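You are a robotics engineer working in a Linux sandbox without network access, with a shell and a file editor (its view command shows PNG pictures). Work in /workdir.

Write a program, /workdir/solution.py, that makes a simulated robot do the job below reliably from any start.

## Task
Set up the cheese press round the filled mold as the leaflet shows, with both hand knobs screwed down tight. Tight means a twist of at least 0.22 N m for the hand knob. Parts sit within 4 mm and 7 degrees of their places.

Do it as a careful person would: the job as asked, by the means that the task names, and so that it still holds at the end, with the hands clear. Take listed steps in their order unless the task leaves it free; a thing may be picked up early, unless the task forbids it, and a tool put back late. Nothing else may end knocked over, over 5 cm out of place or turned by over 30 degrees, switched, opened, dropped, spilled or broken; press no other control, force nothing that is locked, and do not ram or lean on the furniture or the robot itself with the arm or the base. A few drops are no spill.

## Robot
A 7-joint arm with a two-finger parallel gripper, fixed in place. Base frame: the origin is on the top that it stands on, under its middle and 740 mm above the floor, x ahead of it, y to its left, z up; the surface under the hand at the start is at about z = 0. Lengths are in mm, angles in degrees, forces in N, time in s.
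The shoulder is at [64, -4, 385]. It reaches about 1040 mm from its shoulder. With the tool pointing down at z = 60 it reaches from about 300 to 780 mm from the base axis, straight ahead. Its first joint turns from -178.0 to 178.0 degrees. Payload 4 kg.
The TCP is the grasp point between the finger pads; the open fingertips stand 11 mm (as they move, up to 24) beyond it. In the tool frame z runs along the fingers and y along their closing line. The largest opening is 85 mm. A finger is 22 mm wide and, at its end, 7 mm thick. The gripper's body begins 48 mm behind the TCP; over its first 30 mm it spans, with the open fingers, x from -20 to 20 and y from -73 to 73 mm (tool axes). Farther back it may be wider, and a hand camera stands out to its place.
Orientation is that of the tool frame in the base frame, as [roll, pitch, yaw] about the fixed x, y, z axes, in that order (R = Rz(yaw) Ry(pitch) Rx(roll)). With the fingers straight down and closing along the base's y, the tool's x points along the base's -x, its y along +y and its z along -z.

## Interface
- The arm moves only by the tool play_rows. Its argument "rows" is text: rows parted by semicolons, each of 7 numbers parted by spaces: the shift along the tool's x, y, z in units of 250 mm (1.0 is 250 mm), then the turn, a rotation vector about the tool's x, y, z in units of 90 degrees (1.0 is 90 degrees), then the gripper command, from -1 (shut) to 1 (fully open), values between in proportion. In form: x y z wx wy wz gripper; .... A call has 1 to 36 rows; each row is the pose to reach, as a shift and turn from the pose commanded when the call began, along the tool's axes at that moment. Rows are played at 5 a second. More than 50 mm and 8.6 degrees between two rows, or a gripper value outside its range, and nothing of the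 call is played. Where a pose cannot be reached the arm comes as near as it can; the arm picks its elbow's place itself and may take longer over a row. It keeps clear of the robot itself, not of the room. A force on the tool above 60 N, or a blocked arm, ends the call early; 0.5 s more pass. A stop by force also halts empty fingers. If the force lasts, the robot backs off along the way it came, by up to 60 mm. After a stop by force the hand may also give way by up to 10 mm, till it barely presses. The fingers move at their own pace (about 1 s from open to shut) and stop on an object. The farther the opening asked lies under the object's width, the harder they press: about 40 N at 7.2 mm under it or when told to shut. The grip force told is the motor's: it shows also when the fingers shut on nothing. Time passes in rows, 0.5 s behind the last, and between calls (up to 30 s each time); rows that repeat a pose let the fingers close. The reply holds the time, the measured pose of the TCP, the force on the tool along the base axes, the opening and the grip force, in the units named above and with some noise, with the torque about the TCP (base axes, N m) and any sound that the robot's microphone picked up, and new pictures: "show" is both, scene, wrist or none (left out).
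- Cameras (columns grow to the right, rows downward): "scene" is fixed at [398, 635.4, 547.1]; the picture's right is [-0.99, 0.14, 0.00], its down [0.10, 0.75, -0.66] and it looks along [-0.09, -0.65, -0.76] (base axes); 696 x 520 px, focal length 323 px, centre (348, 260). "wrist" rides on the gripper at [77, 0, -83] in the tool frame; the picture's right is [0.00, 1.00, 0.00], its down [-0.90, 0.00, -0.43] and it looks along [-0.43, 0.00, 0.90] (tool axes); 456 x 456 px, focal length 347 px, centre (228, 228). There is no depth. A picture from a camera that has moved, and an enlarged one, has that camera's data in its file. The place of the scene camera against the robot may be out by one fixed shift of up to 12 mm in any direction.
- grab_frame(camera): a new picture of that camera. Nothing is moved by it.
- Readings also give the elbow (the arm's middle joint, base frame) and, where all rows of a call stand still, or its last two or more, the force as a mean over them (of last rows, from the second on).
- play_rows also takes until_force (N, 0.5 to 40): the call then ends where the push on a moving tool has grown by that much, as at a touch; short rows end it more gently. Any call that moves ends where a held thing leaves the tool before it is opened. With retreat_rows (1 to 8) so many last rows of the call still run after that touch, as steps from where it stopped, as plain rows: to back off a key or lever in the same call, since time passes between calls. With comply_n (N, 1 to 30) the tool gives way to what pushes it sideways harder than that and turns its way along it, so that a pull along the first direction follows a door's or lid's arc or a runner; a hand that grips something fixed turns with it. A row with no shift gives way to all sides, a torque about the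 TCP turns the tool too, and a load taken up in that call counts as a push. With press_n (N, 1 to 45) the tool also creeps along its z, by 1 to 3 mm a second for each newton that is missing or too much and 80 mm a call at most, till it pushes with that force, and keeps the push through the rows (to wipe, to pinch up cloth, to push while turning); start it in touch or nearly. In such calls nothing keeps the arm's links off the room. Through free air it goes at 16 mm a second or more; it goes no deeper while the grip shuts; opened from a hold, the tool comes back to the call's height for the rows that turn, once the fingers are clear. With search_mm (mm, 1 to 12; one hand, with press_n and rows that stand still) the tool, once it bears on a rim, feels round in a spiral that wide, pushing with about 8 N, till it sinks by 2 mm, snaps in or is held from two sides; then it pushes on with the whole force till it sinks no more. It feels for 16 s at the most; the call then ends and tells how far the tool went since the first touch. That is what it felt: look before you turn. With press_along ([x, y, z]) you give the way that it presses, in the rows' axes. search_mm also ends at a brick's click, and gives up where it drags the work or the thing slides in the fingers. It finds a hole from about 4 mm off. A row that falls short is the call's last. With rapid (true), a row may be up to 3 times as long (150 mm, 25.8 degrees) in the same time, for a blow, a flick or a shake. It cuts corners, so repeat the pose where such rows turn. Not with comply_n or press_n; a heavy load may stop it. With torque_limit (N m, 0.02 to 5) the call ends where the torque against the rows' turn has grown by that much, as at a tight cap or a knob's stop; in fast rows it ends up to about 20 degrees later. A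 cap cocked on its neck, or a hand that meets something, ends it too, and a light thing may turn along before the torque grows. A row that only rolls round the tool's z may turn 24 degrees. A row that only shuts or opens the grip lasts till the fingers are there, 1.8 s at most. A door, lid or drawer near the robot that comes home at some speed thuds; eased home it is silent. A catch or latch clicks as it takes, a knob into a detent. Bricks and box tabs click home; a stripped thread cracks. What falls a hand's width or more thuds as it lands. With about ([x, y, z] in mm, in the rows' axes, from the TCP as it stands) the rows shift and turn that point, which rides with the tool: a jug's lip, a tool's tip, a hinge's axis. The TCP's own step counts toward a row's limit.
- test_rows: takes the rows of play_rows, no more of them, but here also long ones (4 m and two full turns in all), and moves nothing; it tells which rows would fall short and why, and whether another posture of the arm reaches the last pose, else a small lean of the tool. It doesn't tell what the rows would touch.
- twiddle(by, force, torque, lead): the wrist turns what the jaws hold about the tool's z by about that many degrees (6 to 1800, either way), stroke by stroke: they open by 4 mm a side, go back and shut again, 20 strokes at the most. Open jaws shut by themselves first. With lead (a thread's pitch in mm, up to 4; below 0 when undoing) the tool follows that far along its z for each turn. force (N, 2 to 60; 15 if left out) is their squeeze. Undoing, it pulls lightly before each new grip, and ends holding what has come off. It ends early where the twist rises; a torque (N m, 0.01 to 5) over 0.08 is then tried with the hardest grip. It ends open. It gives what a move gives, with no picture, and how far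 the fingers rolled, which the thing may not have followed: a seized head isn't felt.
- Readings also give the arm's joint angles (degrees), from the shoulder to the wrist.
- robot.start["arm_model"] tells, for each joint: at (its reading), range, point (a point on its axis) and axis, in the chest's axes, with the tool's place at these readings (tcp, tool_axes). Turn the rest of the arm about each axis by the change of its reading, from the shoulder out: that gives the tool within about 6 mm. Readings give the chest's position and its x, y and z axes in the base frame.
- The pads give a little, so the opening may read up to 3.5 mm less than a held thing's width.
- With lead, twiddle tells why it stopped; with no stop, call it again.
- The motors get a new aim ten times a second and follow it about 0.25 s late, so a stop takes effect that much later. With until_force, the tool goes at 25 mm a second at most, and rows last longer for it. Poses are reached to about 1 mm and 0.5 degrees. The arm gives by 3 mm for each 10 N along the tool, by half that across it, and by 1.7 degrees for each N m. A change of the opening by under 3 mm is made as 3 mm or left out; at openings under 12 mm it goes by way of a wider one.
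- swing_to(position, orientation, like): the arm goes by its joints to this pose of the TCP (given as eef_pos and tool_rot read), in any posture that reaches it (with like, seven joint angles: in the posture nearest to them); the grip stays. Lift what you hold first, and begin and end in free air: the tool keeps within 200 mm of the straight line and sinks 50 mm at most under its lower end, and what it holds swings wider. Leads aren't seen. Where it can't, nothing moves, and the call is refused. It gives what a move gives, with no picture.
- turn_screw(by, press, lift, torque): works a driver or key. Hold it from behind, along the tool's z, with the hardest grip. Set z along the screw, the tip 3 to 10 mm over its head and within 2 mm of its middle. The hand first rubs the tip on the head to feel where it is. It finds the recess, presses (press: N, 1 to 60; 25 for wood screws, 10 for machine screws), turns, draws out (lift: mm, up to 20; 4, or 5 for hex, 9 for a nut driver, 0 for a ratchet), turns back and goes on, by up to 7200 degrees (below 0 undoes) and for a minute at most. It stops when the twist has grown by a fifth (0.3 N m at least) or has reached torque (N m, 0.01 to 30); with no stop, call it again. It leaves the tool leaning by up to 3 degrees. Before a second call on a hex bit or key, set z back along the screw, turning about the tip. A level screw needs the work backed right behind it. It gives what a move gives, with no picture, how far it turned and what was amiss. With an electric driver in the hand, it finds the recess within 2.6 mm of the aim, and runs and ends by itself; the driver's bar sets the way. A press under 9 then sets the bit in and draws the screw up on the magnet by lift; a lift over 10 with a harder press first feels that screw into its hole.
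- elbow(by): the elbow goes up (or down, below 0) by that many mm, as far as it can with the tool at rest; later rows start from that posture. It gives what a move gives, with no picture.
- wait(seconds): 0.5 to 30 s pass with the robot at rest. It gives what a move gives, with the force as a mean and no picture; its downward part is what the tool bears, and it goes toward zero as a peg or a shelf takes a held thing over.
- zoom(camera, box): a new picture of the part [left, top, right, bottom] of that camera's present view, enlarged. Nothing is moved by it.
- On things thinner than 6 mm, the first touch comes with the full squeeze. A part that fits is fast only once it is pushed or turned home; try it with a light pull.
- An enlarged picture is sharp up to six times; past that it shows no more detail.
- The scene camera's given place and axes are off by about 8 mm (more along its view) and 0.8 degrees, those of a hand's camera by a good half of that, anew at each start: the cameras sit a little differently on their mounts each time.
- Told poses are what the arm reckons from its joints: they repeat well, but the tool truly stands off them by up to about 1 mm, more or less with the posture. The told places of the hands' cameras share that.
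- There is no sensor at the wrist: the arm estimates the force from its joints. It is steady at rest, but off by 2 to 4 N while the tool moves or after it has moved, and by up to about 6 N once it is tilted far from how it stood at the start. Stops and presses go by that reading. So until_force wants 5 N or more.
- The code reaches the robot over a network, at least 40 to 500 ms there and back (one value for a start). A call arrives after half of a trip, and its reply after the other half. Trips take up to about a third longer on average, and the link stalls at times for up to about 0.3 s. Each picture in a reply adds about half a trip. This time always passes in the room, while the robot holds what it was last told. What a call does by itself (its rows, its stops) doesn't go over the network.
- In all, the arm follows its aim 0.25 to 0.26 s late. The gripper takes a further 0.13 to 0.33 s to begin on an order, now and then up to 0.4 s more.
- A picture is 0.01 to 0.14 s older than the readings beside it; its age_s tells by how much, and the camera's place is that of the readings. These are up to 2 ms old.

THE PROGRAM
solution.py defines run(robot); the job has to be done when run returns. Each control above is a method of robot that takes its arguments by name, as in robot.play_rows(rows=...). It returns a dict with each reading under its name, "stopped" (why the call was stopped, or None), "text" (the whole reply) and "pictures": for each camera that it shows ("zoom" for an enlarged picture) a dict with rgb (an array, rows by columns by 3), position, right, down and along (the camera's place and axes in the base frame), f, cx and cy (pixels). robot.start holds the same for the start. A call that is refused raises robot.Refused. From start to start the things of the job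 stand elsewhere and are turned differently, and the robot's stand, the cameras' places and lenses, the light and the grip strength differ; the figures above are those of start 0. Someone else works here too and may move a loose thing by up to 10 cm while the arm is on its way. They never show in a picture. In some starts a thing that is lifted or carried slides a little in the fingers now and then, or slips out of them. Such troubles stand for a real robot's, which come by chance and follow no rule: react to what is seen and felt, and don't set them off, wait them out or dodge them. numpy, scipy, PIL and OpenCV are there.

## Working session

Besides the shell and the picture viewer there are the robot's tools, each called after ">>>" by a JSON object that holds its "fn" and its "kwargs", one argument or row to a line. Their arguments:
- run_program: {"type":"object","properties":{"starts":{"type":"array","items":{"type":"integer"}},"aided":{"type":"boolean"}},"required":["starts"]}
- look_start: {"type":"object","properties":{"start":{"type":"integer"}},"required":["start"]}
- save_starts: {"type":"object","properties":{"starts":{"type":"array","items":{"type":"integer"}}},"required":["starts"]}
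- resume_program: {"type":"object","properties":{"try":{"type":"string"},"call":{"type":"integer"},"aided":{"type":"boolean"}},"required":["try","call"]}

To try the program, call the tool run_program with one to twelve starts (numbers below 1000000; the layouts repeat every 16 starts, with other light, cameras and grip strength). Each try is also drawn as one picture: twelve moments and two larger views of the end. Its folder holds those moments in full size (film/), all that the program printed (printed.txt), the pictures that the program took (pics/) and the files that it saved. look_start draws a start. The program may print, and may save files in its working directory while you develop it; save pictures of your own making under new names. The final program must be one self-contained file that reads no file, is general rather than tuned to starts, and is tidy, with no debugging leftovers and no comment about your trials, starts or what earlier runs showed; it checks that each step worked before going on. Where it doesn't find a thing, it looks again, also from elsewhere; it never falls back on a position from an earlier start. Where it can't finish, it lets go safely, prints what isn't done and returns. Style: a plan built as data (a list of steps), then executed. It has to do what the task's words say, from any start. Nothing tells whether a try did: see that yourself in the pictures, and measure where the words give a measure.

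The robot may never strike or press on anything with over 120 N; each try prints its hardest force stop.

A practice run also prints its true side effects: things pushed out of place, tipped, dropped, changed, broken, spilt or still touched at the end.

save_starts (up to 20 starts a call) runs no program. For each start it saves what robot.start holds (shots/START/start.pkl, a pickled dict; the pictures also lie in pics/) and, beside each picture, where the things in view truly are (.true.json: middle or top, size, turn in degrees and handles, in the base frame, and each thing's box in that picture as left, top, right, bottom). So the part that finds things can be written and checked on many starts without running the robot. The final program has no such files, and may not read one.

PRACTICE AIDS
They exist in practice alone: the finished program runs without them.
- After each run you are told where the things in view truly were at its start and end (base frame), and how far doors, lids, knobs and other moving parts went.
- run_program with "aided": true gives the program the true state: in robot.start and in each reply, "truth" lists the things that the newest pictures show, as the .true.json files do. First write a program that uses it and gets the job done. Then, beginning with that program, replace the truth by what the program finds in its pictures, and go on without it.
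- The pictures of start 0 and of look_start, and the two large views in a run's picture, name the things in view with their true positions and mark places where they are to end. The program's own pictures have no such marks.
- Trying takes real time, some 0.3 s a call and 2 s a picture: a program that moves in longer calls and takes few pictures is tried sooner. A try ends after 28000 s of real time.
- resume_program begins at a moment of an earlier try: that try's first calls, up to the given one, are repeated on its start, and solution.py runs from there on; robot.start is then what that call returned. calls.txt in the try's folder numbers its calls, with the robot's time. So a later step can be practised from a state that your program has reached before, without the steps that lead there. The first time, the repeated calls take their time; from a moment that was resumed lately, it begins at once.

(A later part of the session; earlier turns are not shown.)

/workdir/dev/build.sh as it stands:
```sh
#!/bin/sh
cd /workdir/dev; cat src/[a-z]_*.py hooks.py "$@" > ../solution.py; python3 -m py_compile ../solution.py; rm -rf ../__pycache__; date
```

```bash
cd /workdir/dev; cat src/f_work.py; cat fake.py
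```

```text
# ---------------------------------------------------------------- the plan

@dataclass(frozen=True)
class Step:
    action: str                 # the Worker's method that does it
    words: str
    kind: Kind
    place: float = 0.0          # along the line of the rods
    entry: float = 0.0          # height of the part's foot where it meets its guide
    seat: float = 0.0           # height of its foot where it comes to rest


RODS = (("first", -ROD_OFFSET), ("second", ROD_OFFSET))
PLAN = [
    Step("add_part", "whey pan between the pins", PAN, 0.0, PIN_TOP, 32.0),
    Step("add_part", "filled mold in the pan", MOLD, 0.0, 52.0, 34.5),
    Step("add_part", "follower on the curd", FOLLOWER, 0.0, 112.5, 87.5),
    Step("add_part", "pusher block on the follower", PUSHER, 0.0, 125.5, 99.5),
    Step("add_part", "pressure bar over both rods", BAR, 0.0, ROD_TOP, 145.5),
    *(Step("add_part", f"spring on the {n} rod", SPRING, x, ROD_TOP, 163.5) for n, x in RODS),
    *(Step("add_part", f"thrust collar on the {n} rod", COLLAR, x, ROD_TOP, 197.5) for n, x in RODS),
    *(Step("add_knob", f"hand knob screwed onto the {n} rod", KNOB, x, ROD_TOP, 208.5) for n, x in RODS),
]

# Where to look for things, in the board's frame.
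LOOKOUTS = ((-320, 40), (320, 80), (0, -220), (0, 260), (-470, -220), (470, -220), (-470, 260), (560, 60))
HOVER = 70.0                    # between the look at a part and the grip on it
BAR_GRIP = 20.0                 # off the bar's middle, so that one of its holes is in view
THREAD_PITCH, TIGHT = 1.25, 0.34


class Worker:
    def __init__(self, robot):
        self.robot = robot
        self.arm = Arm(robot)
        self.room = Room()
        self.mount = np.eye(4)  # the hand camera's true pose in its told one
        self.held = None        # with its pose in the tool frame
        self.overviews = []

    # ------------------------------------------------------------ looking and travelling

    def look(self, fingers_margin=4):
        picture = self.robot.grab_frame(camera="wrist")["pictures"]["wrist"]
        view = View(picture, self.mount)
        view.tool = camera_pose(picture) @ inverse(self.arm.told_mount)
        for hull in finger_hulls(self.arm.width):
            view.cover(apply(view.tool, hull), fingers_margin)
        return view

    def look_at_table(self):
        """A picture in which only loose things and the table are left."""
        view = self.look()
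        for hull in self.room.stand_hulls() + self.room.backdrop_hulls() + self.room.press_hulls():
            view.cover(hull)
        return view

    def balls(self):
        balls = [hand_balls(self.arm.width), hand_balls(self.arm.opening)]
        if self.held:
            return np.concatenate([balls[0], moved_balls(self.held.pose, thing_balls(self.held.kind))])
        return np.concatenate(balls)

    def floor(self):
        """How high to stay on the way: above all loose things, wherever they may be moved to."""
        if self.room.leaflet is None:
            return LEAFLET_HEIGHT + 20
        return max([t.kind.height for t in self.room.loose], default=0) + 15

    def travel(self, goal):
        """Goes to a pose. Gives False, without moving, where there is no way."""
        for margin in (18.0, 8.0):
            for way in routes(self.arm, self.room, goal, self.balls(), margin, self.floor()):
                if self.arm.can_follow(way):
                    if not self.arm.follow(way, 30.0 if self.held else 42.0):
                        raise Setback("the way was cut short")
                    return True
        return False

    def travel_to_any(self, goals, costs, tries=6):
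        """Goes to the cheapest of some poses that it can get to, and gives that one's index."""
        for k in np.argsort(costs)[:tries]:
            if np.isfinite(costs[k]) and self.travel(goals[k]):
                return k
        raise Setback("found no way there")

    def swivels(self, poses):
        wrist = self.arm.elbow_and_wrist(poses)[1]
        return wrap(bearing(poses[..., :3, 0]) - bearing(wrist - self.arm.shoulder))

    def room_for(self, poses, balls, but=(), spare=0.0):
        """The clearance at each pose; minus infinity where the arm can't take the pose."""
        clearance = np.full(len(poses), -np.inf)
        able = self.arm.reaches(poses, spare) & (np.abs(self.swivels(poses)) < MOST_SWIVEL)
        if able.any():
            clearance[able] = np.minimum(self.room.clearance(moved_balls(poses[able], balls), but),
                                         self.room.clearance(self.arm.forearm_balls(poses[able]), but))
        return clearance

    def aim_at(self, point, distance, swivel=0.0, lean=-20.0):
        """Brings a point into the middle of the hand camera's view."""
        headings, leans, distances = grid(span(180, 15)[1:], np.arange(-55, 40, 10.0),
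                                          distance * np.array([0.8, 1.0, 1.2]))
        poses = stance(headings, leans)
        camera = poses @ self.arm.told_mount
        eyes = point - distances[:, None] * camera[:, :3, 2]
        poses = shift(eyes - origin(camera)) @ poses
        sight = point + np.linspace(0.05, 1, 30)[:, None] * (eyes - point)[:, None]
        good = ((self.room_for(poses, self.balls(), spare=10) > 25) & (camera[:, 2, 2] < -0.65)
                & (poses[:, 2, 3] > self.floor() + 30) & (poses[:, 2, 3] < 440))
        costs = (np.abs(leans - lean) + 0.2 * np.abs(self.swivels(poses) - swivel)
                 + 60 * np.abs(distances / distance - 1) + 60 * (stand_distance(sight).min(1) < 15))
        self.travel_to_any(poses, np.where(good, costs, np.inf))

    # ------------------------------------------------------------ finding the press and the parts

    def guesses_at_press(self):
        """Places where the press may be: as the scene camera shows it, then all round."""
        view = View(self.robot.grab_frame(camera="scene")["pictures"]["scene"])
        for thing in sightings(view, BOARD, 0.35)[:2]:
            yield thing.middle
        for heading in (0, 45, -45, 90, -90):
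            yield apply(turn([0, 0, heading]), vec([460.0]))[0]

    def find_press(self):
        for guess in self.guesses_at_press():
            self.aim_at(guess, 470.0)
            found = sightings(self.look(25), BOARD)
            if found:
                pose = found[0].pose
                self.room.board = pose @ turn([0, 0, 180 * (origin(inverse(pose))[1] > 0)])
                if self.calibrate():
                    return
        raise Setback("the press base was not found")

    def calibrate(self):
        """Finds the camera's place on its mount together with the press, from several sides."""
        views = []
        for swivel, lean in ((-110, -25), (-40, -5), (40, -15), (110, -25)):
            self.aim_at(origin(self.room.board) + [0, 0, 60], 410.0, swivel, lean)
            views.append(self.look(20))
        board, spread = self.room.board, (15, 15, 0.7, 0, 0, 3)
        for edges_of, reaches, colour in ((press_outline({}), (24, 24, 16, 10, 6), "wood"),
                                          (press_outline({}), (5, 3, 2), None),
                                          (press_outline(self.room.rods_bare_from()), (5, 4, 3, 2, 2), None)):
            board[2, 3] = 0
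            board, change, share = fit(views, edges_of, board, board, spread, reaches,
                                       (5, 5, 6, 0.5, 0.5, 0.5), colour)
            self.mount = self.mount @ change
            for view in views:
                view.camera = view.camera @ change
        self.room.board = board
        self.overviews = views
        return share > 0.6

    def still_loose(self, kind):
        """How many things of a kind must be lying on the table."""
        away = self.room.fitted + [self.held] * bool(self.held)
        return sum(s.kind is kind and s.action != "tighten" for s in PLAN) - sum(t.kind is kind for t in away)

    def take_stock(self, view):
        """Brings the list of loose things up to date with a picture."""
        kinds = {step.kind for step in PLAN if self.still_loose(step.kind) > 0}
        things = [t for kind in kinds for t in sightings(view, kind)]
        for thing in self.room.loose:
            pixels = view.project(apply(thing.pose, hull_points(thing.kind) * [0.8, 0.8, 1]))
            if (sample(view.clear, pixels) * sample(view.colour("table"), pixels)).mean() < 0.6:
                things.append(thing)
        kept = []
        for thing in sorted(things, key=lambda t: -t.score):
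            apart = all(thing_distance(thing.middle[None], t)[0] > 0.3 * thing.kind.radius for t in kept)
            if apart and sum(t.kind is thing.kind for t in kept) < self.still_loose(thing.kind):
                kept.append(thing)
        self.room.loose = kept

    def lookout(self, spot):
        return apply(self.room.board, vec([spot[0]], [spot[1]]))[0]

    def survey(self):
        """Finds the wall, the leaflet and the parts."""
        room = self.room
        for count, spot in enumerate(LOOKOUTS):
            try:
                self.aim_at(self.lookout(spot), 540.0)
            except Setback:
                continue
            self.overviews.append(self.look())
            if count == 0:
                continue
            room.wall = find_wall(self.overviews, room.board)
            score, leaflet = find_leaflet(self.overviews, room.board)
            if score > 0.45:
                room.leaflet = leaflet
                for view in self.overviews:
                    for hull in room.stand_hulls() + room.backdrop_hulls() + room.press_hulls():
                        view.cover(hull)
                    self.take_stock(view)
                if all(sum(t.kind is s.kind for t in room.loose) == self.still_loose(s.kind) for s in PLAN):
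                    return
        if room.leaflet is None:
            raise Setback("the leaflet was not found")

    def search(self, kind, near):
        """Looks for a part, first round a point and then all over the table."""
        spots = sorted((self.lookout(s) for s in LOOKOUTS), key=lambda p: np.linalg.norm(p - near))
        for swivel in (0, 90):
            for point, distance in [(near, 400.0)] + [(p, 500.0) for p in spots]:
                try:
                    self.aim_at(point, distance, swivel)
                except Setback:
                    continue
                self.take_stock(self.look_at_table())
                if sum(t.kind is kind for t in self.room.loose) == self.still_loose(kind):
                    return
        if not any(t.kind is kind for t in self.room.loose):
            raise Setback(f"no {kind.name} was found")

    # ------------------------------------------------------------ picking up

    def grips(self, thing, opening):
        """Tool poses for gripping a thing, their costs, and which of them are square to it."""
        kind, heading = thing.kind, bearing(thing.pose[:3, 0])
        headings = heading + (np.array([0, 180.0]) if kind is BAR else
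                              np.arange(0, 360, 60.0) if kind is PAN else np.arange(0, 360, 7.5))
        sides = ([BAR_GRIP, 0, -45, 45] if kind is BAR else
                 [-kind.grip_offset, kind.grip_offset] if kind.grip_offset else [0])
        headings, leans, sides = grid(headings, span(64, 4), sides)
        bite = (kind.height - kind.grip_floor) / 2
        slant = np.radians(leans)
        height = kind.grip_floor + np.maximum(bite, bite * np.cos(slant) + FINGER_HALF_WIDTH * np.abs(np.sin(slant)))
        aside = vec(sides, 0, height) if kind is BAR else vec(0, sides, height)
        poses = (shift(origin(thing.pose)) @ turn(vec(z=headings)) @ shift(aside) @ stance(0 * leans, leans)
                 @ shift([0, 0, bite - fingertip(kind.grip_width)]))
        square = (leans == 0) & ((sides == BAR_GRIP) | (kind is not BAR))
        balls = hand_balls(opening)
        clearance = np.min([self.room_for(poses @ shift([0, 0, -back]), balls, [thing]) - margin
                            for back, margin in ((0, 0), (HOVER / 2, 0), (HOVER, 6))], 0)
        body = moved_balls(poses, balls[balls[:, 2] < -20])
        good = (clearance > 3) & ((body[..., 2] - body[..., 3]).min(1) > 4) & self.arm.reaches(shift(30 * UP) @ poses)
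        costs = (100 * ~square + 2 * np.abs(leans) + 0.1 * np.abs(self.swivels(poses))
                 - 3 * np.clip(clearance, 0, 16) + 12 * ~self.arm.reaches(poses, 8))
        return poses, np.where(good, costs, np.inf), square

    def measure(self, thing, radius):
        """A close look at a part on the table. Gives its pose, or None where it isn't there."""
        view = self.look_at_table()
        seen = match_on_table(view, thing.kind, origin(thing.pose), radius)
        if seen.score < 0.45:
            self.take_stock(view)
            return None
        seen = fit_thing(view, seen, seen.pose, (3, 3, 0.4, 0, 0, 2 * (thing.kind is BAR)), 2.5)
        if thing.kind is PAN:
            return shift(origin(seen.pose)) @ turn(vec(z=lug_heading(view, seen)))
        return seen.pose

    def reach_for(self, thing):
        """Brings the open fingers round a part. Gives the part's pose in the tool frame."""
        arm = self.arm
        arm.opening = min(thing.kind.grip_width + 20, WIDE)
        for _ in range(4):
            poses, costs, square = self.grips(thing, arm.opening)
            hovers = poses @ shift([0, 0, -HOVER])
            errors = inverse(arm.pose) @ hovers
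            here = (np.linalg.norm(origin(errors), axis=1) < 12) & (np.abs(rotation_vector(errors)).max(1) < 4)
            costs = costs - 15 * here
            k = np.argmin(costs)
            if here[k] and np.isfinite(costs[k]):
                break
            self.travel_to_any(hovers, costs)
            pose = self.measure(thing, 20)
            if pose is None:
                self.room.loose = [t for t in self.room.loose if t is not thing]
                raise Setback(f"the {thing.kind.name} is not where it was")
            thing.pose = pose
        else:
            raise Setback(f"found no grip on the {thing.kind.name}")
        relative = inverse(poses[k]) @ thing.pose
        arm.line(hovers[k])
        if not arm.feel(poses[k], 9.0):
            arm.line(hovers[k])
            raise Setback(f"the fingers met something on the way to the {thing.kind.name}")
        view = self.look()
        seen = scan(view, thing.kind, [thing.pose], vec(*grid(span(9, 1.5), span(9, 1.5))), 2.0, False)
        seen = fit_thing(view, seen, seen.pose, (2, 2, 0.4, 0, 0, 1 * (thing.kind is BAR)), 2.0)
        note("before closing", seen.score, origin(seen.pose) - origin(thing.pose))
        if seen.score < 0.3 or np.linalg.norm(origin(seen.pose) - origin(thing.pose)) > 4:
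            arm.line(hovers[k])
            raise Setback(f"the {thing.kind.name} is not between the fingers")
        thing.pose = seen.pose
        arm.settle(thing.pose @ inverse(relative), 0.5)
        return relative, square[k]

    def pick_up(self, thing):
        """Grips a part and lifts it a little. Gives whether the grip is square to it."""
        arm, kind = self.arm, thing.kind
        relative, square = self.reach_for(thing)
        arm.grip(0)
        note("gripped", kind.name, arm.width, square)
        if not max(kind.grip_width - 5, 0.5) < arm.width < kind.grip_width + 3:
            arm.grip(kind.grip_width + 20)
            arm.line(arm.pose @ shift([0, 0, -HOVER]))
            raise Setback(f"the fingers did not shut on the {kind.name}")
        self.room.loose.remove(thing)
        self.held = Thing(kind, relative)
        lifts = np.concatenate([vec(z=[25.0])] + [spokes(12) * r + 25 * UP for r in (10, 20, 35, 50)])
        poses = shift(lifts) @ arm.pose
        above = apply(poses, moved_balls(relative, thing_balls(kind))[:, :3]) * [1, 1, 0] + PLATE[0] * UP
        free = (box_distance(above, *PLATE).min(1) > 18) & (self.room_for(poses, self.balls()) > 2)
        if not arm.line(poses[np.argmax(free)], 10.0):
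            raise Setback(f"the {kind.name} did not come up")
        return square

    def fetch(self, kind):
        """Gets a part of a kind into a square grip, moving it to an easier place first if need be."""
        for _ in range(3):
            if not any(t.kind is kind for t in self.room.loose):
                self.search(kind, origin(self.arm.pose) * [1, 1, 0])
            if self.pick_up(next(t for t in self.room.loose if t.kind is kind)):
                return
            self.set_aside()
        raise Setback(f"found no square grip on the {kind.name}")

    # ------------------------------------------------------------ putting down

    def check_grip(self, view):
        """Finds how the part sits in the fingers now."""
        kind, expected = self.held.kind, view.tool @ self.held.pose
        pivot = view.tool @ shift([0, 0, fingertip(kind.grip_width) - (kind.height - kind.grip_floor) / 2])
        poses = pivot @ turn(vec(y=span(16, 4))) @ inverse(pivot) @ expected
        x, z = grid(span(12, 1.5), span(12, 1.5))
        seen = scan(view, kind, poses, vec(x, 0, z) @ view.tool[:3, :3].T, 1.5, False)
        spread = (4, 0.5, 4, 1.0, 6, 1.0 * (kind is BAR or kind.grip_offset > 0))
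        slid = fit_thing(view, seen, pivot, spread, 2.5)
        same = fit_thing(view, Thing(kind, expected), pivot, spread, 1.5)
        best = slid if slid.score > same.score + 0.08 else same
        change = inverse(pivot) @ best.pose @ inverse(expected) @ pivot
        note("in hand", kind.name, seen.score, slid.score, same.score, origin(change), rotation_vector(change))
        if best.score < 0.3:
            raise Setback(f"the {kind.name} is not seen in the fingers")
        self.held.pose = inverse(view.tool) @ best.pose

    def check_press(self, view):
        """Brings the press's pose up to date with a picture from close by."""
        if self.held:
            view.cover(apply(view.tool @ self.held.pose, hull_points(self.held.kind)))
        board = self.room.board
        pose, _, share = fit([view], press_outline(self.room.rods_bare_from()), board, board,
                             (0.5, 0.5, 0.1, 0, 0, 0.1), (4, 3, 2))
        note("press", share, origin(inverse(board) @ pose), rotation_vector(inverse(board) @ pose))
        self.room.board = pose

    def let_go(self, back=HOVER):
        arm, kind = self.arm, self.held.kind
        thing = Thing(kind, arm.pose @ self.held.pose, 1.0)
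        self.held = None
        arm.grip(kind.grip_width + 14)
        arm.line(arm.pose @ shift([0, 0, -back]), 20.0)
        return thing

    def set_aside(self):
        """Puts the held part down on a free spot where it can be gripped squarely."""
        arm, room, kind = self.arm, self.room, self.held.kind
        spots = apply(room.board, vec(*grid(span(520, 40), span(280, 40))))
        size = max(kind.half_length, kind.radius)
        radii = np.linalg.norm((spots - arm.shoulder)[:, :2], axis=1)
        space = np.minimum(room.distance(spots + 10 * UP), room.distance(spots + 90 * UP)) - size
        costs = np.linalg.norm(spots - origin(arm.pose), axis=1) - 5 * np.minimum(space, 80)
        good = np.flatnonzero((space > 25) & (radii > 300 + size) & (radii < 680 - size))
        spots = spots[good[np.argsort(costs[good])][:12]]
        which, headings = grid(np.arange(len(spots)), np.arange(0, 360, 15.0))
        targets = shift(spots[which]) @ turn(vec(z=headings))
        poses = targets @ inverse(self.held.pose)
        clearance = np.min([self.room_for(p, self.balls(), spare=10) for p in
                            (poses, shift(40 * UP) @ poses, poses @ shift([0, 0, -HOVER]))], 0)
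        costs = 3 * which + 0.3 * np.abs(self.swivels(poses))
        k = self.travel_to_any(shift(40 * UP) @ poses, np.where(clearance > 20, costs, np.inf))
        self.check_grip(self.look())
        goal = targets[k] @ inverse(self.held.pose)
        arm.line(shift(15 * UP) @ goal)
        arm.feel(shift(-4 * UP) @ goal, 6.0, 2.5)
        room.loose.insert(0, self.let_go())

    def bring_over(self, step):
        """Carries the held part to just above its place. Gives that place's pose at table height."""
        arm, room, kind = self.arm, self.room, step.kind
        headings = np.arange(0, 360, 180.0 if kind is BAR else 60.0 if kind is PAN else 15.0)
        places = shift([step.place, 0, 0]) @ turn(vec(z=headings))
        poses = room.board @ places @ inverse(self.held.pose)
        aside = [0, 0, 0] if step.entry < ROD_TOP else [0, 34, 0] if kind is BAR else [-kind.radius - 2, 0, 0]
        hovers = shift((step.entry + 22) * UP) @ poses @ shift(aside)
        balls = hand_balls(kind.grip_width + 14)
        clearance = np.min([self.room_for(p, balls[balls[:, 2] < -20], spare=5) for p in
                            (hovers, shift(step.seat * UP) @ poses, shift((step.seat + HOVER) * UP) @ poses)], 0)
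        costs = 0.2 * np.abs(self.swivels(hovers)) - np.clip(clearance, 0, 35)
        k = self.travel_to_any(hovers, np.where(clearance > 4, costs, np.inf))
        view = self.look()
        self.check_grip(view)
        self.check_press(view)
        place = room.board @ places[k]
        if kind in (MOLD, FOLLOWER, PUSHER):
            place[:2, 3] = room.fitted[-1].pose[:2, 3]
        return place

    def foot(self):
        """The height of the held part's foot above the table."""
        return (self.arm.pose @ self.held.pose)[2, 3] - self.room.board[2, 3]

    def lower_onto(self, step):
        arm = self.arm
        place = self.bring_over(step)

        def tool_at(height):
            return shift(height * UP) @ place @ inverse(self.held.pose)

        arm.line(tool_at(step.entry + 14))
        arm.line(tool_at(step.entry + 4))
        arm.settle(tool_at(step.entry + 3))
        note("lined up", origin(arm.pose) - origin(tool_at(step.entry + 3)), arm.force)
        arm.feel(tool_at(step.seat - 6), 7.0, 3.0)
        note("lowered", self.foot(), origin(arm.pose) - origin(tool_at(self.foot())), arm.force)
        return place

    def add_part(self, step):
        self.fetch(step.kind)
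        self.lower_onto(step)
        thing = self.let_go()
        view = self.look()
        seen = fit_thing(view, thing, thing.pose, (2, 2, 2, 1.5, 1.5, 1.0 * (step.kind is BAR)), 2.0)
        note("placed", seen.score, origin(inverse(self.room.board) @ seen.pose), angle_between(seen.pose[:3, 2], UP))
        self.room.fitted.append(seen)

    def add_knob(self, step):
        self.fetch(KNOB)
        self.lower_onto(step)
        for _ in range(3):
            reply = self.arm.read(self.robot.twiddle(by=1800, force=20, torque=TIGHT, lead=THREAD_PITCH))
            note("twiddle", self.foot(), reply["text"])
        thing = self.let_go()
        self.look()
        self.room.fitted.append(thing)


def run(robot):
    worker = Worker(robot)
    worker.find_press()
    worker.survey()
    for step in PLAN:
        note("STEP", step.words)
        getattr(worker, step.action)(step)
"""Offline planner check on the true layouts with an ideal arm."""
import sys, pickle, json, time, glob
exec(''.join(open(f).read() for f in sorted(glob.glob('/workdir/dev/src/[a-z]_*.py'))))
np.set_printoptions(precision=0, suppress=True, linewidth=200)
def note(*a): pass
NM={'whey pan':PAN,'filled cheese mold':MOLD,'follower':FOLLOWER,'pusher block':PUSHER,'pressure bar':BAR,'press spring':SPRING,'thrust collar':COLLAR,'hand knob':KNOB}
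class Fake:
    def __init__(s,start):
        s.start=start; s.pose=shift(start['eef_pos']); s.pose[:3,:3]=Rotation.from_euler('xyz',start['tool_rot'],degrees=True).as_matrix(); s.t=0; s.w=85; s.minc=99; s.first=True
    def test_rows(s,rows): return {'text':'every row is in reach'}
    def play_rows(s,rows,**k):
        a=np.array([[float(x) for x in r.split()] for r in rows.split(';')]); assert len(a)<=36
        P=s.pose@shift(a[:,:3]*250)@turn(a[:,3:6]*90); Q=np.concatenate([[s.pose],P]); d=inverse(Q[:-1])@Q[1:]
        assert np.linalg.norm(origin(d),axis=1).max()<50 and np.linalg.norm(rotation_vector(d),axis=1).max()<8.6,(np.linalg.norm(origin(d),axis=1),np.linalg.norm(rotation_vector(d),axis=1))
        s.pose=P[-1]; s.t+=len(a)*.2+.7; s.w=(a[-1,6]+1)*42.5
        if s.worker.target is not None and s.w<1: s.w=s.worker.target.grip_width
        return dict(eef_pos=list(origin(s.pose)),tool_rot=list(Rotation.from_matrix(s.pose[:3,:3]).as_euler('xyz',degrees=True)),gripper_width=s.w,contact_force=[0,0,0],stopped=None,text='',time=s.t,**{'joint angles':[0,0,0,0,0,0,s.worker.arm.polar(s.pose)[3]]})
def world(i):
    s=pickle.load(open(f'/workdir/shots/{i}/start.pkl','rb'))
    T=[json.load(open(f'/workdir/shots/{j}/pics/000_{c}.true.json'))['things'] for j in (i%16,i%16+16) for c in ('scene','wrist')]
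    b=[t for t in sum(T,[]) if t['name']=='cheese press base'][0]
    f=Fake(s); w=Worker(f); f.worker=w; w.target=None
    w.room.board=nudge([*b['centre'][:2],0,0,0,b['yaw']]); w.room.wall=455
    lf=[t for t in sum(T,[]) if t['name']=='cheese press leaflet']
    w.lf=nudge([*lf[0]['centre'][:2],0,0,0,lf[0]['yaw']])@shift([0,-96,0]) if lf else w.room.board@shift([290,218,0])
    w.all=[Thing(NM[t['name']],nudge([*t['centre'][:2],0,0,0,t['yaw']]),1) for t in T[0] if t['name'] in NM]
    return f,w
if __name__=='__main__':
  for i in map(int,sys.argv[1:]):
    f,w=world(i); t0=time.time(); out=[]
    class V: tool=np.eye(4)
    w.look=lambda *a:V(); w.measure=lambda t,r:t.pose; w.check_grip=w.check_press=lambda v:None
    scan=lambda v,k,p,*a:Thing(k,p[0],1); fit_thing=lambda v,t,*a:Thing(t.kind,t.pose,1)
    try:
        for sw,le in ((-110,-25),(-40,-5),(40,-15),(110,-25)): w.aim_at(origin(w.room.board)+[0,0,60],410.,sw,le)
        for sp in LOOKOUTS[:2]: w.aim_at(w.lookout(sp),540.)
        w.room.leaflet=w.lf; w.room.loose=w.all
        og=w.arm.grip
        def grip(o):
            if o==0:
                p=w.arm.polar(w.arm.pose); l=np.hypot(*p[4:])
                if l>1: out.append('%s r%.0f lean%.0f sw%.0f d%.0f'%(w.target.name[-6:],p[0],l,p[3],np.linalg.norm(w.arm.elbow_and_wrist(w.arm.pose)[1]-w.arm.shoulder)))
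            og(o)
        w.arm.grip=grip
        for st in PLAN:
            if st.action=='tighten': continue
            w.target=st.kind; w.fetch(st.kind); pl=w.lower_onto(st); w.arm.line(shift(st.seat*UP)@pl@inverse(w.held.pose)); w.room.fitted.append(w.let_go())
    except Setback as e: out.append('FAIL %s: %s'%(w.target and w.target.name,e))
    print(i,'t%.0f cpu%.0f'%(f.t,time.time()-t0),out,flush=True)
```

```bash
cd /workdir/dev; sh build.sh; ls ../runs
```

```text
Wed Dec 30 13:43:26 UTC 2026
002_start4
003_start4
004_start4
006_start0
007_start0
```

>>> {"fn": "run_program", "kwargs": {
  "starts": [5]
}}

```text
start 5: the program ran to its end; ended at 683 s after 321 calls; force stops 0; side effects: none; picture: runs/008_start5/film.png
truly, at the start (base frame, mm): whey pan middle [214.0, 275.0, 10.0], turned -61.0 degrees; filled cheese mold middle [583.0, 56.0, 39.0], turned 25.0 degrees; follower middle [167.0, -230.0, 19.0], turned 151.0 degrees; pusher block middle [331.0, -197.0, 23.0], turned 64.0 degrees; pressure bar middle [470.0, -304.0, 9.0], turned -91.0 degrees; press spring middle [401.0, -177.0, 17.0], turned -105.0 degrees; thrust collar middle [396.0, -281.0, 6.0], turned 156.0 degrees; press spring middle [329.0, -270.0, 17.0], turned -121.0 degrees; thrust collar middle [529.0, -87.0, 6.0], turned 42.0 degrees; hand knob middle [351.0, 434.0, 12.0], turned 168.0 degrees; hand knob middle [440.0, 407.0, 12.0], turned -150.0 degrees; cheese press leaflet middle [684.0, -272.0, 133.0], turned -90.0 degrees; cheese press base middle [360.0, 28.0, 108.0], turned -90.0 degrees
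truly, at the end (base frame, mm): whey pan middle [360.0, 27.0, 43.0], turned -29.0 degrees; filled cheese mold middle [361.0, 29.0, 76.0], turned 101.0 degrees; follower middle [360.0, 31.0, 106.0], turned -119.0 degrees; pusher block middle [360.0, 31.0, 122.0], turned 140.0 degrees; pressure bar middle [360.0, 29.0, 154.0], turned -89.0 degrees; press spring middle [361.0, -60.0, 182.0], turned -90.0 degrees; thrust collar middle [360.0, -61.0, 205.0], turned -165.0 degrees; press spring middle [359.0, 120.0, 179.0], turned -55.0 degrees; thrust collar middle [358.0, 118.0, 201.0], turned 92.0 degrees; hand knob middle [359.0, 118.0, 218.0], turned -48.0 degrees; cheese press base middle [360.0, 28.0, 108.0], turned -90.0 degrees
short: row 23 (row 23: joint 7 at its end (1 is at the shoulder); short by 6.0 mm and 203.0 degrees; another posture of the arm reaches the
[652 c314 p49]    test would fall short: row 25, 26, 27, 28, 29, 30, 31, 32, 33, 34, 35, 36 (row 25: joint 6, 7 at its end (1 is at the shoulder); short by 15.0 mm and 179.0
[652 c315 p49]    test would fall short: row 23, 24, 25, 26, 27, 28, 29, 30, 31, 32, 33, 34, 35, 36 (row 23: joint 6, 7 at its end (1 is at the shoulder); short by 15.0 mm a
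[652 c316 p49]    test would fall short: row 23, 24, 25, 26, 27, 28, 29, 30, 31, 32, 33, 34, 35, 36 (row 23: joint 6, 7 at its end (1 is at the shoulder); short by 15.0 mm a
[652 c317 p49]    test would fall short: row 24 (row 24: joint 7 at its end (1 is at the shoulder); short by 6.0 mm and 203.0 degrees; another posture of the arm reaches the
[652 c318 p49]    test would fall short: row 23 (row 23: joint 7 at its end (1 is at the shoulder); short by 6.0 mm and 203.0 degrees; another posture of the arm reaches the
[652 c319 p49]    test would fall short: row 25, 26, 27, 28, 29, 30, 31, 32, 33, 34, 35, 36 (row 25: joint 6, 7 at its end (1 is at the shoulder); short by 15.0 mm and 180.0
[652 c320 p49]    test would fall short: row 23, 24, 25, 26, 27, 28, 29, 30, 31, 32, 33, 34, 35, 36 (row 23: joint 6, 7 at its end (1 is at the shoulder); short by 15.0 mm a
[652 c321 p49]    test would fall short: row 23, 24, 25, 26, 27, 28, 29, 30, 31, 32, 33, 34, 35, 36 (row 23: joint 6, 7 at its end (1 is at the shoulder); short by 15.0 mm a
[652 c321 p49] SETBACK found no way there
back (most recent call last):
  File "solution.py", line 1328, in run
    try: _run(_Spy(robot))
         ~~~~^^^^^^^^^^^^^
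  File "solution.py", line 1273, in run
    getattr(worker, step.action)(step)
    ~~~~~~~~~~~~~~~~~~~~~~~~~~~~^^^^^^
  File "solution.py", line 1257, in add_knob
    self.fetch(KNOB)
    ~~~~~~~~~~^^^^^^
  File "solution.py", line 1142, in fetch
    if self.pick_up(next(t for t in self.room.loose if t.kind is kind)):
       ~~~~~~~~~~~~^^^^^^^^^^^^^^^^^^^^^^^^^^^^^^^^^^^^^^^^^^^^^^^^^^^^
  File "solution.py", line 1120, in pick_up
    relative, square = self.reach_for(thing)
                       ~~~~~~~~~~~~~~^^^^^^^
  File "solution.py", line 1093, in reach_for
    self.travel_to_any(hovers, costs)
    ~~~~~~~~~~~~~~~~~~^^^^^^^^^^^^^^^
  File "solution.py", line 909, in travel_to_any
    raise Setback("found no way there")
<run_path>.Setback: found no way there

[652 c321 p49] cpu 17.97
```

```bash
cd /workdir/runs/008_start5; ls | head -80 | tr '\n' ' '; grep -v "   test" printed.txt | cut -c1-420 | head -120
```

```text
calls.log calls.txt film film.png pics printed.txt rec.pkl solution.py v002.jpg v003.jpg v004.jpg v005.jpg v006.jpg v007.jpg v008.jpg v009.jpg v010.jpg v011.jpg v012.jpg v013.jpg v014.jpg v015.jpg v016.jpg v017.jpg v018.jpg v019.jpg v020.jpg v021.jpg v022.jpg v023.jpg v024.jpg v025.jpg v026.jpg v027.jpg v028.jpg v029.jpg v030.jpg v031.jpg v032.jpg v033.jpg v034.jpg v035.jpg v036.jpg v037.jpg v038.jpg v039.jpg v040.jpg v041.jpg v042.jpg v043.jpg v044.jpg v045.jpg v046.jpg v047.jpg v048.jpg v049.jpg [29 c19 p7] calib 0.97 [359.95  28.83   0.11] -90.24 [-0.4   0.57  1.01] [0.1  0.27 0.1 ]
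[29 c19 p7] calib 0.99 [359.7   28.82   0.42] -90.8 [-1.01  2.07 -4.71] [0.24 0.12 0.57]
[29 c19 p7] calib 0.99 [359.71  28.79   0.23] -89.98 [-0.89  0.36  0.18] [ 0.05  0.12 -0.82]
[41 c25 p9] survey 445.0 [300. 225.   0.] [('d knob', 439, 408, 0.99), ('d mold', 583, 57, 0.99), ('ey pan', 215, 276, 0.95), ('spring', 328, -270, 0.95), ('collar', 530, -88, 0.93), ('spring', 400, -178, 0.92), ('d knob', 350, 436, 0.91), ('collar', 395, -280, 0.83), ('llower', 165, -230, 0.83), (' block', 331, -198, 0.66), ('re bar', 472, -302, 0.62)]
[41 c25 p9] STEP whey pan between the pins
[57 c31 p11] before closing 0.92 [-1.99  1.01  0.05]
[63 c35 p11] gripped whey pan 3.8 True
[73 c39 p12] in hand whey pan 0.77 0.45 0.3 [5.9  0.02 9.99] [ 0.14 18.64  0.05]
[73 c39 p12] press 0.65 [ 0.   -0.19 -0.  ] [0.   0.   0.02]
[81 c44 p12] lined up [-0.13  0.29  0.07] [-0.2 -0.6 -1.2]
[83 c45 p12] lowered 33.07 [ 1.17 -0.81 -0.11] [ 2.1 -0.7  1.2]
[87 c48 p13] placed 0.78 [ 1.2   0.4  32.02] 0.9
[87 c48 p13] STEP filled mold in the pan
[99 c54 p15] before closing 0.82 [-0.08  0.12  0.04]
[105 c58 p15] gripped filled mold 4.8 True
[112 c62 p16] in hand filled mold 0.46 0.46 0.73 [ 0.01 -0.13  0.19] [-0.81  0.01  0.  ]
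[112 c62 p16] press 1.0 [-0. -0. -0.] [ 0.    0.   -0.02]
[119 c67 p16] lined up [ 0.21  0.16 -0.06] [-0.2  0.4 -2.3]
[122 c68 p16] lowered 35.63 [ 0.31 -0.04  0.01] [-0.8  1.4 -2.9]
[125 c71 p17] placed 0.97 [ 0.62  0.44 35.77] 0.28
[125 c71 p17] STEP follower on the curd
[139 c77 p19] before closing 0.81 [-0.33  0.17  0.25]
[145 c81 p19] gripped follower 22.1 True
[154 c85 p20] in hand follower 1.0 0.9 0.9 [0.29 0.21 0.04] [0.31 0.17 0.  ]
[154 c85 p20] press 0.95 [-0.15  0.38  0.12] [0. 0. 0.]
[159 c88 p20] lined up [ 0.07 -0.14 -0.13] [ 1.  -0.4  1. ]
[162 c89 p20] lowered 86.57 [ 0.27  0.56 -0.  ] [ 0.3 -0.2  1.8]
[166 c92 p21] placed 0.79 [-1.45  0.77 88.34] 0.92
[166 c92 p21] STEP pusher block on the follower
[178 c98 p23] before closing 0.95 [-0.05 -0.28  0.15]
[185 c102 p23] gripped pusher block 47.7 True
[193 c106 p24] in hand pusher block 1.0 0.96 0.96 [ 0.1   0.13 -0.29] [-0.45  0.16 -0.  ]
[193 c106 p24] press 0.94 [-0.09 -0.01  0.09] [ 0.    0.   -0.01]
[200 c111 p24] lined up [-0.36 -0.9  -0.38] [ 0.4  0.9 -0.4]
[204 c112 p24] lowered 98.82 [0.04 0.3  0.  ] [0.7 0.3 2.5]
[208 c115 p25] placed 0.99 [-2.15  0.62 98.35] 0.18
[208 c115 p25] STEP pressure bar over both rods
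[220 c121 p27] before closing 0.7 [-0.01 -2.92  0.02]
[226 c124 p27] gripped pressure bar 35.8 True
[239 c138 p28] in hand pressure bar 0.9 0.95 0.72 [-2.14  0.05  0.42] [0.39 0.72 0.07]
[239 c138 p28] press 1.0 [0.5  0.36 0.  ] [0. 0. 0.]
[244 c141 p28] lined up [0.3  0.11 0.05] [ 0.4 -0.1  0.3]
[251 c142 p28] lowered 144.34 [ 0.1  -0.29  0.01] [-1.1 -1.1  2.5]
[255 c145 p29] placed 0.87 [  0.05   0.02 144.57] 0.16
[255 c145 p29] STEP spring on the first rod
[266 c151 p31] before closing 0.69 [ 0.22 -0.1  -0.27]
[273 c155 p31] gripped spring 17.3 True
[282 c159 p32] in hand spring 1.0 0.6 0.61 [0.12 0.38 0.01] [-0.12 -1.74 -0.  ]
[282 c159 p32] press 0.85 [-0.32 -0.34  0.04] [0.   0.   0.02]
[289 c164 p32] lined up [-0.15 -0.65 -0.66] [ 1.5 -1.8  1. ]
[294 c165 p32] lowered 158.74 [-0.15 -0.25 -0.  ] [ 1.3 -0.1  5.1]
[298 c168 p33] placed 0.72 [-90.27  -2.38 155.39] 4.06
[298 c168 p33] STEP spring on the second rod
[310 c174 p35] before closing 0.58 [ 0.25 -1.08  0.37]
[316 c178 p35] gripped spring 17.3 True
[323 c182 p36] in hand spring 1.0 0.75 0.7 [-0.26  0.33 -0.34] [-0.03 -1.83  0.  ]
[323 c182 p36] press 0.91 [-0.09  0.22  0.05] [ 0.    0.   -0.01]
[330 c187 p36] lined up [-0.21 -0.29 -0.37] [ 0.7  0.4 -0.5]
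[335 c188 p36] lowered 159.43 [-0.41  0.31 -0.  ] [ 1.  -0.1  4.4]
[339 c191 p37] placed 0.66 [ 89.57  -2.41 159.72] 1.94
[339 c191 p37] STEP thrust collar on the first rod
[350 c197 p39] before closing 0.95 [-0.22  0.16  0.04]
[356 c201 p39] gripped thrust collar 27.5 True
[364 c205 p40] in hand thrust collar 0.99 1.0 1.0 [ 0.14  0.15 -0.2 ] [-0.01  0.    0.  ]
[364 c205 p40] press 0.88 [ 0.07 -0.1   0.01] [ 0.    0.   -0.02]
[371 c210 p40] lined up [ 0.07  0.12 -0.  ] [2.  0.3 2. ]
[373 c211 p40] lowered 215.0 [ 0.47  0.12 -0.  ] [ 0.4 -0.4  1.4]
[377 c214 p41] placed 0.41 [-89.92   1.56 213.16] 0.69
[377 c214 p41] STEP thrust collar on the second rod
[389 c220 p43] before closing 0.36 [-3.22  1.81  0.01]
[396 c224 p43] gripped thrust collar 27.5 True
[403 c228 p44] in hand thrust collar 1.0 1.0 0.32 [ 3.93  0.18 -0.  ] [-0.02  0.23  0.  ]
[403 c228 p44] press 0.85 [-0.19  0.11  0.02] [0.   0.   0.02]
[410 c233 p44] lined up [ 0.42 -0.93  0.56] [-0.2 -0.3  1.5]
[413 c234 p44] lowered 192.37 [ 0.02 -0.33 -0.01] [ 1.2 -3.2  5.5]
[417 c237 p45] placed 0.95 [ 89.45   0.11 192.47] 1.69
[417 c237 p45] STEP hand knob screwed onto the first rod
[429 c243 p47] before closing 0.77 [-0.03 -0.55 -0.38]
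[436 c247 p47] gripped hand knob 39.0 True
[444 c251 p48] in hand hand knob 0.67 0.44 0.66 [-0.51  0.19 -0.07] [-0.15 -0.62 -0.  ]
[444 c251 p48] press 0.84 [ 0.24 -0.1   0.01] [0.   0.   0.02]
[449 c254 p48] lined up [ 0.14  0.05 -0.21] [1.  0.7 2.5]
[451 c255 p48] lowered 213.79 [-1.26 -0.55 -0.  ] [ 0.3 -4.4  1.5]
[519 c256 p48] twiddle 210.19 time: 519.3
eef_pos: [358.5, 119.7, 239.2]
tool_rot: [179.5, -0.1, 145.4]
contact_force: [1.1, -0.4, 1.4]
mean force: [1.22, -0.87, 1.37]
ft_torque: [0.03, 0.32, 0.08]
gripper_width: 58.2
finger_force: 0.0
joint angles: [78.6, 45.3, 91.6, 125.4, -51.0, 67.0, -175.3]
elbow: [131.9, 295.0, 675.9]
chest position: [-0.1, -0.2, 384.8]
chest axes: [[1.0, 0.0, 0.0], [0.0, 1.0, 0.0], [0.0, 0.0, 1.0]]
fingers rolled: 950.0
strokes: 6
[584 c257 p48] twiddle 207.7 time: 583.6
eef_pos: [358.7, 119.6, 236.7]
tool_rot: [179.5, 0.3, 145.5]
contact_force: [1.3, -0.4, 0.7]
mean force: [1.13, -0.51, 0.81]
ft_torque: [-0.02, 0.11, 0.14]
gripper_width: 58.2
finger_force: 0.1
joint angles: [78.6, 44.9, 90.8, 125.8, -51.1, 65.8, -175.5]
elbow: [131.0, 293.0, 677.9]
chest position: [-0.1, -0.2, 384.8]
chest axes: [[1.0, 0.0, 0.0], [0.0, 1.0, 0.0], [0.0, 0.0, 1.0]]
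fingers rolled: 720.0
strokes: 5
[648 c258 p48] twiddle 204.8 time: 648.1
eef_pos: [358.8, 118.8, 233.8]
tool_rot: [-179.9, 0.5, 145.3]
contact_force: [1.0, -0.9, 1.7]
mean force: [1.66, -0.78, 1.74]
ft_torque: [0.02, 0.31, 0.1]
gripper_width: 58.2
finger_force: 0.0
joint angles: [78.7, 46.3, 91.3, 125.8, -51.7, 66.5, -175.1]
```

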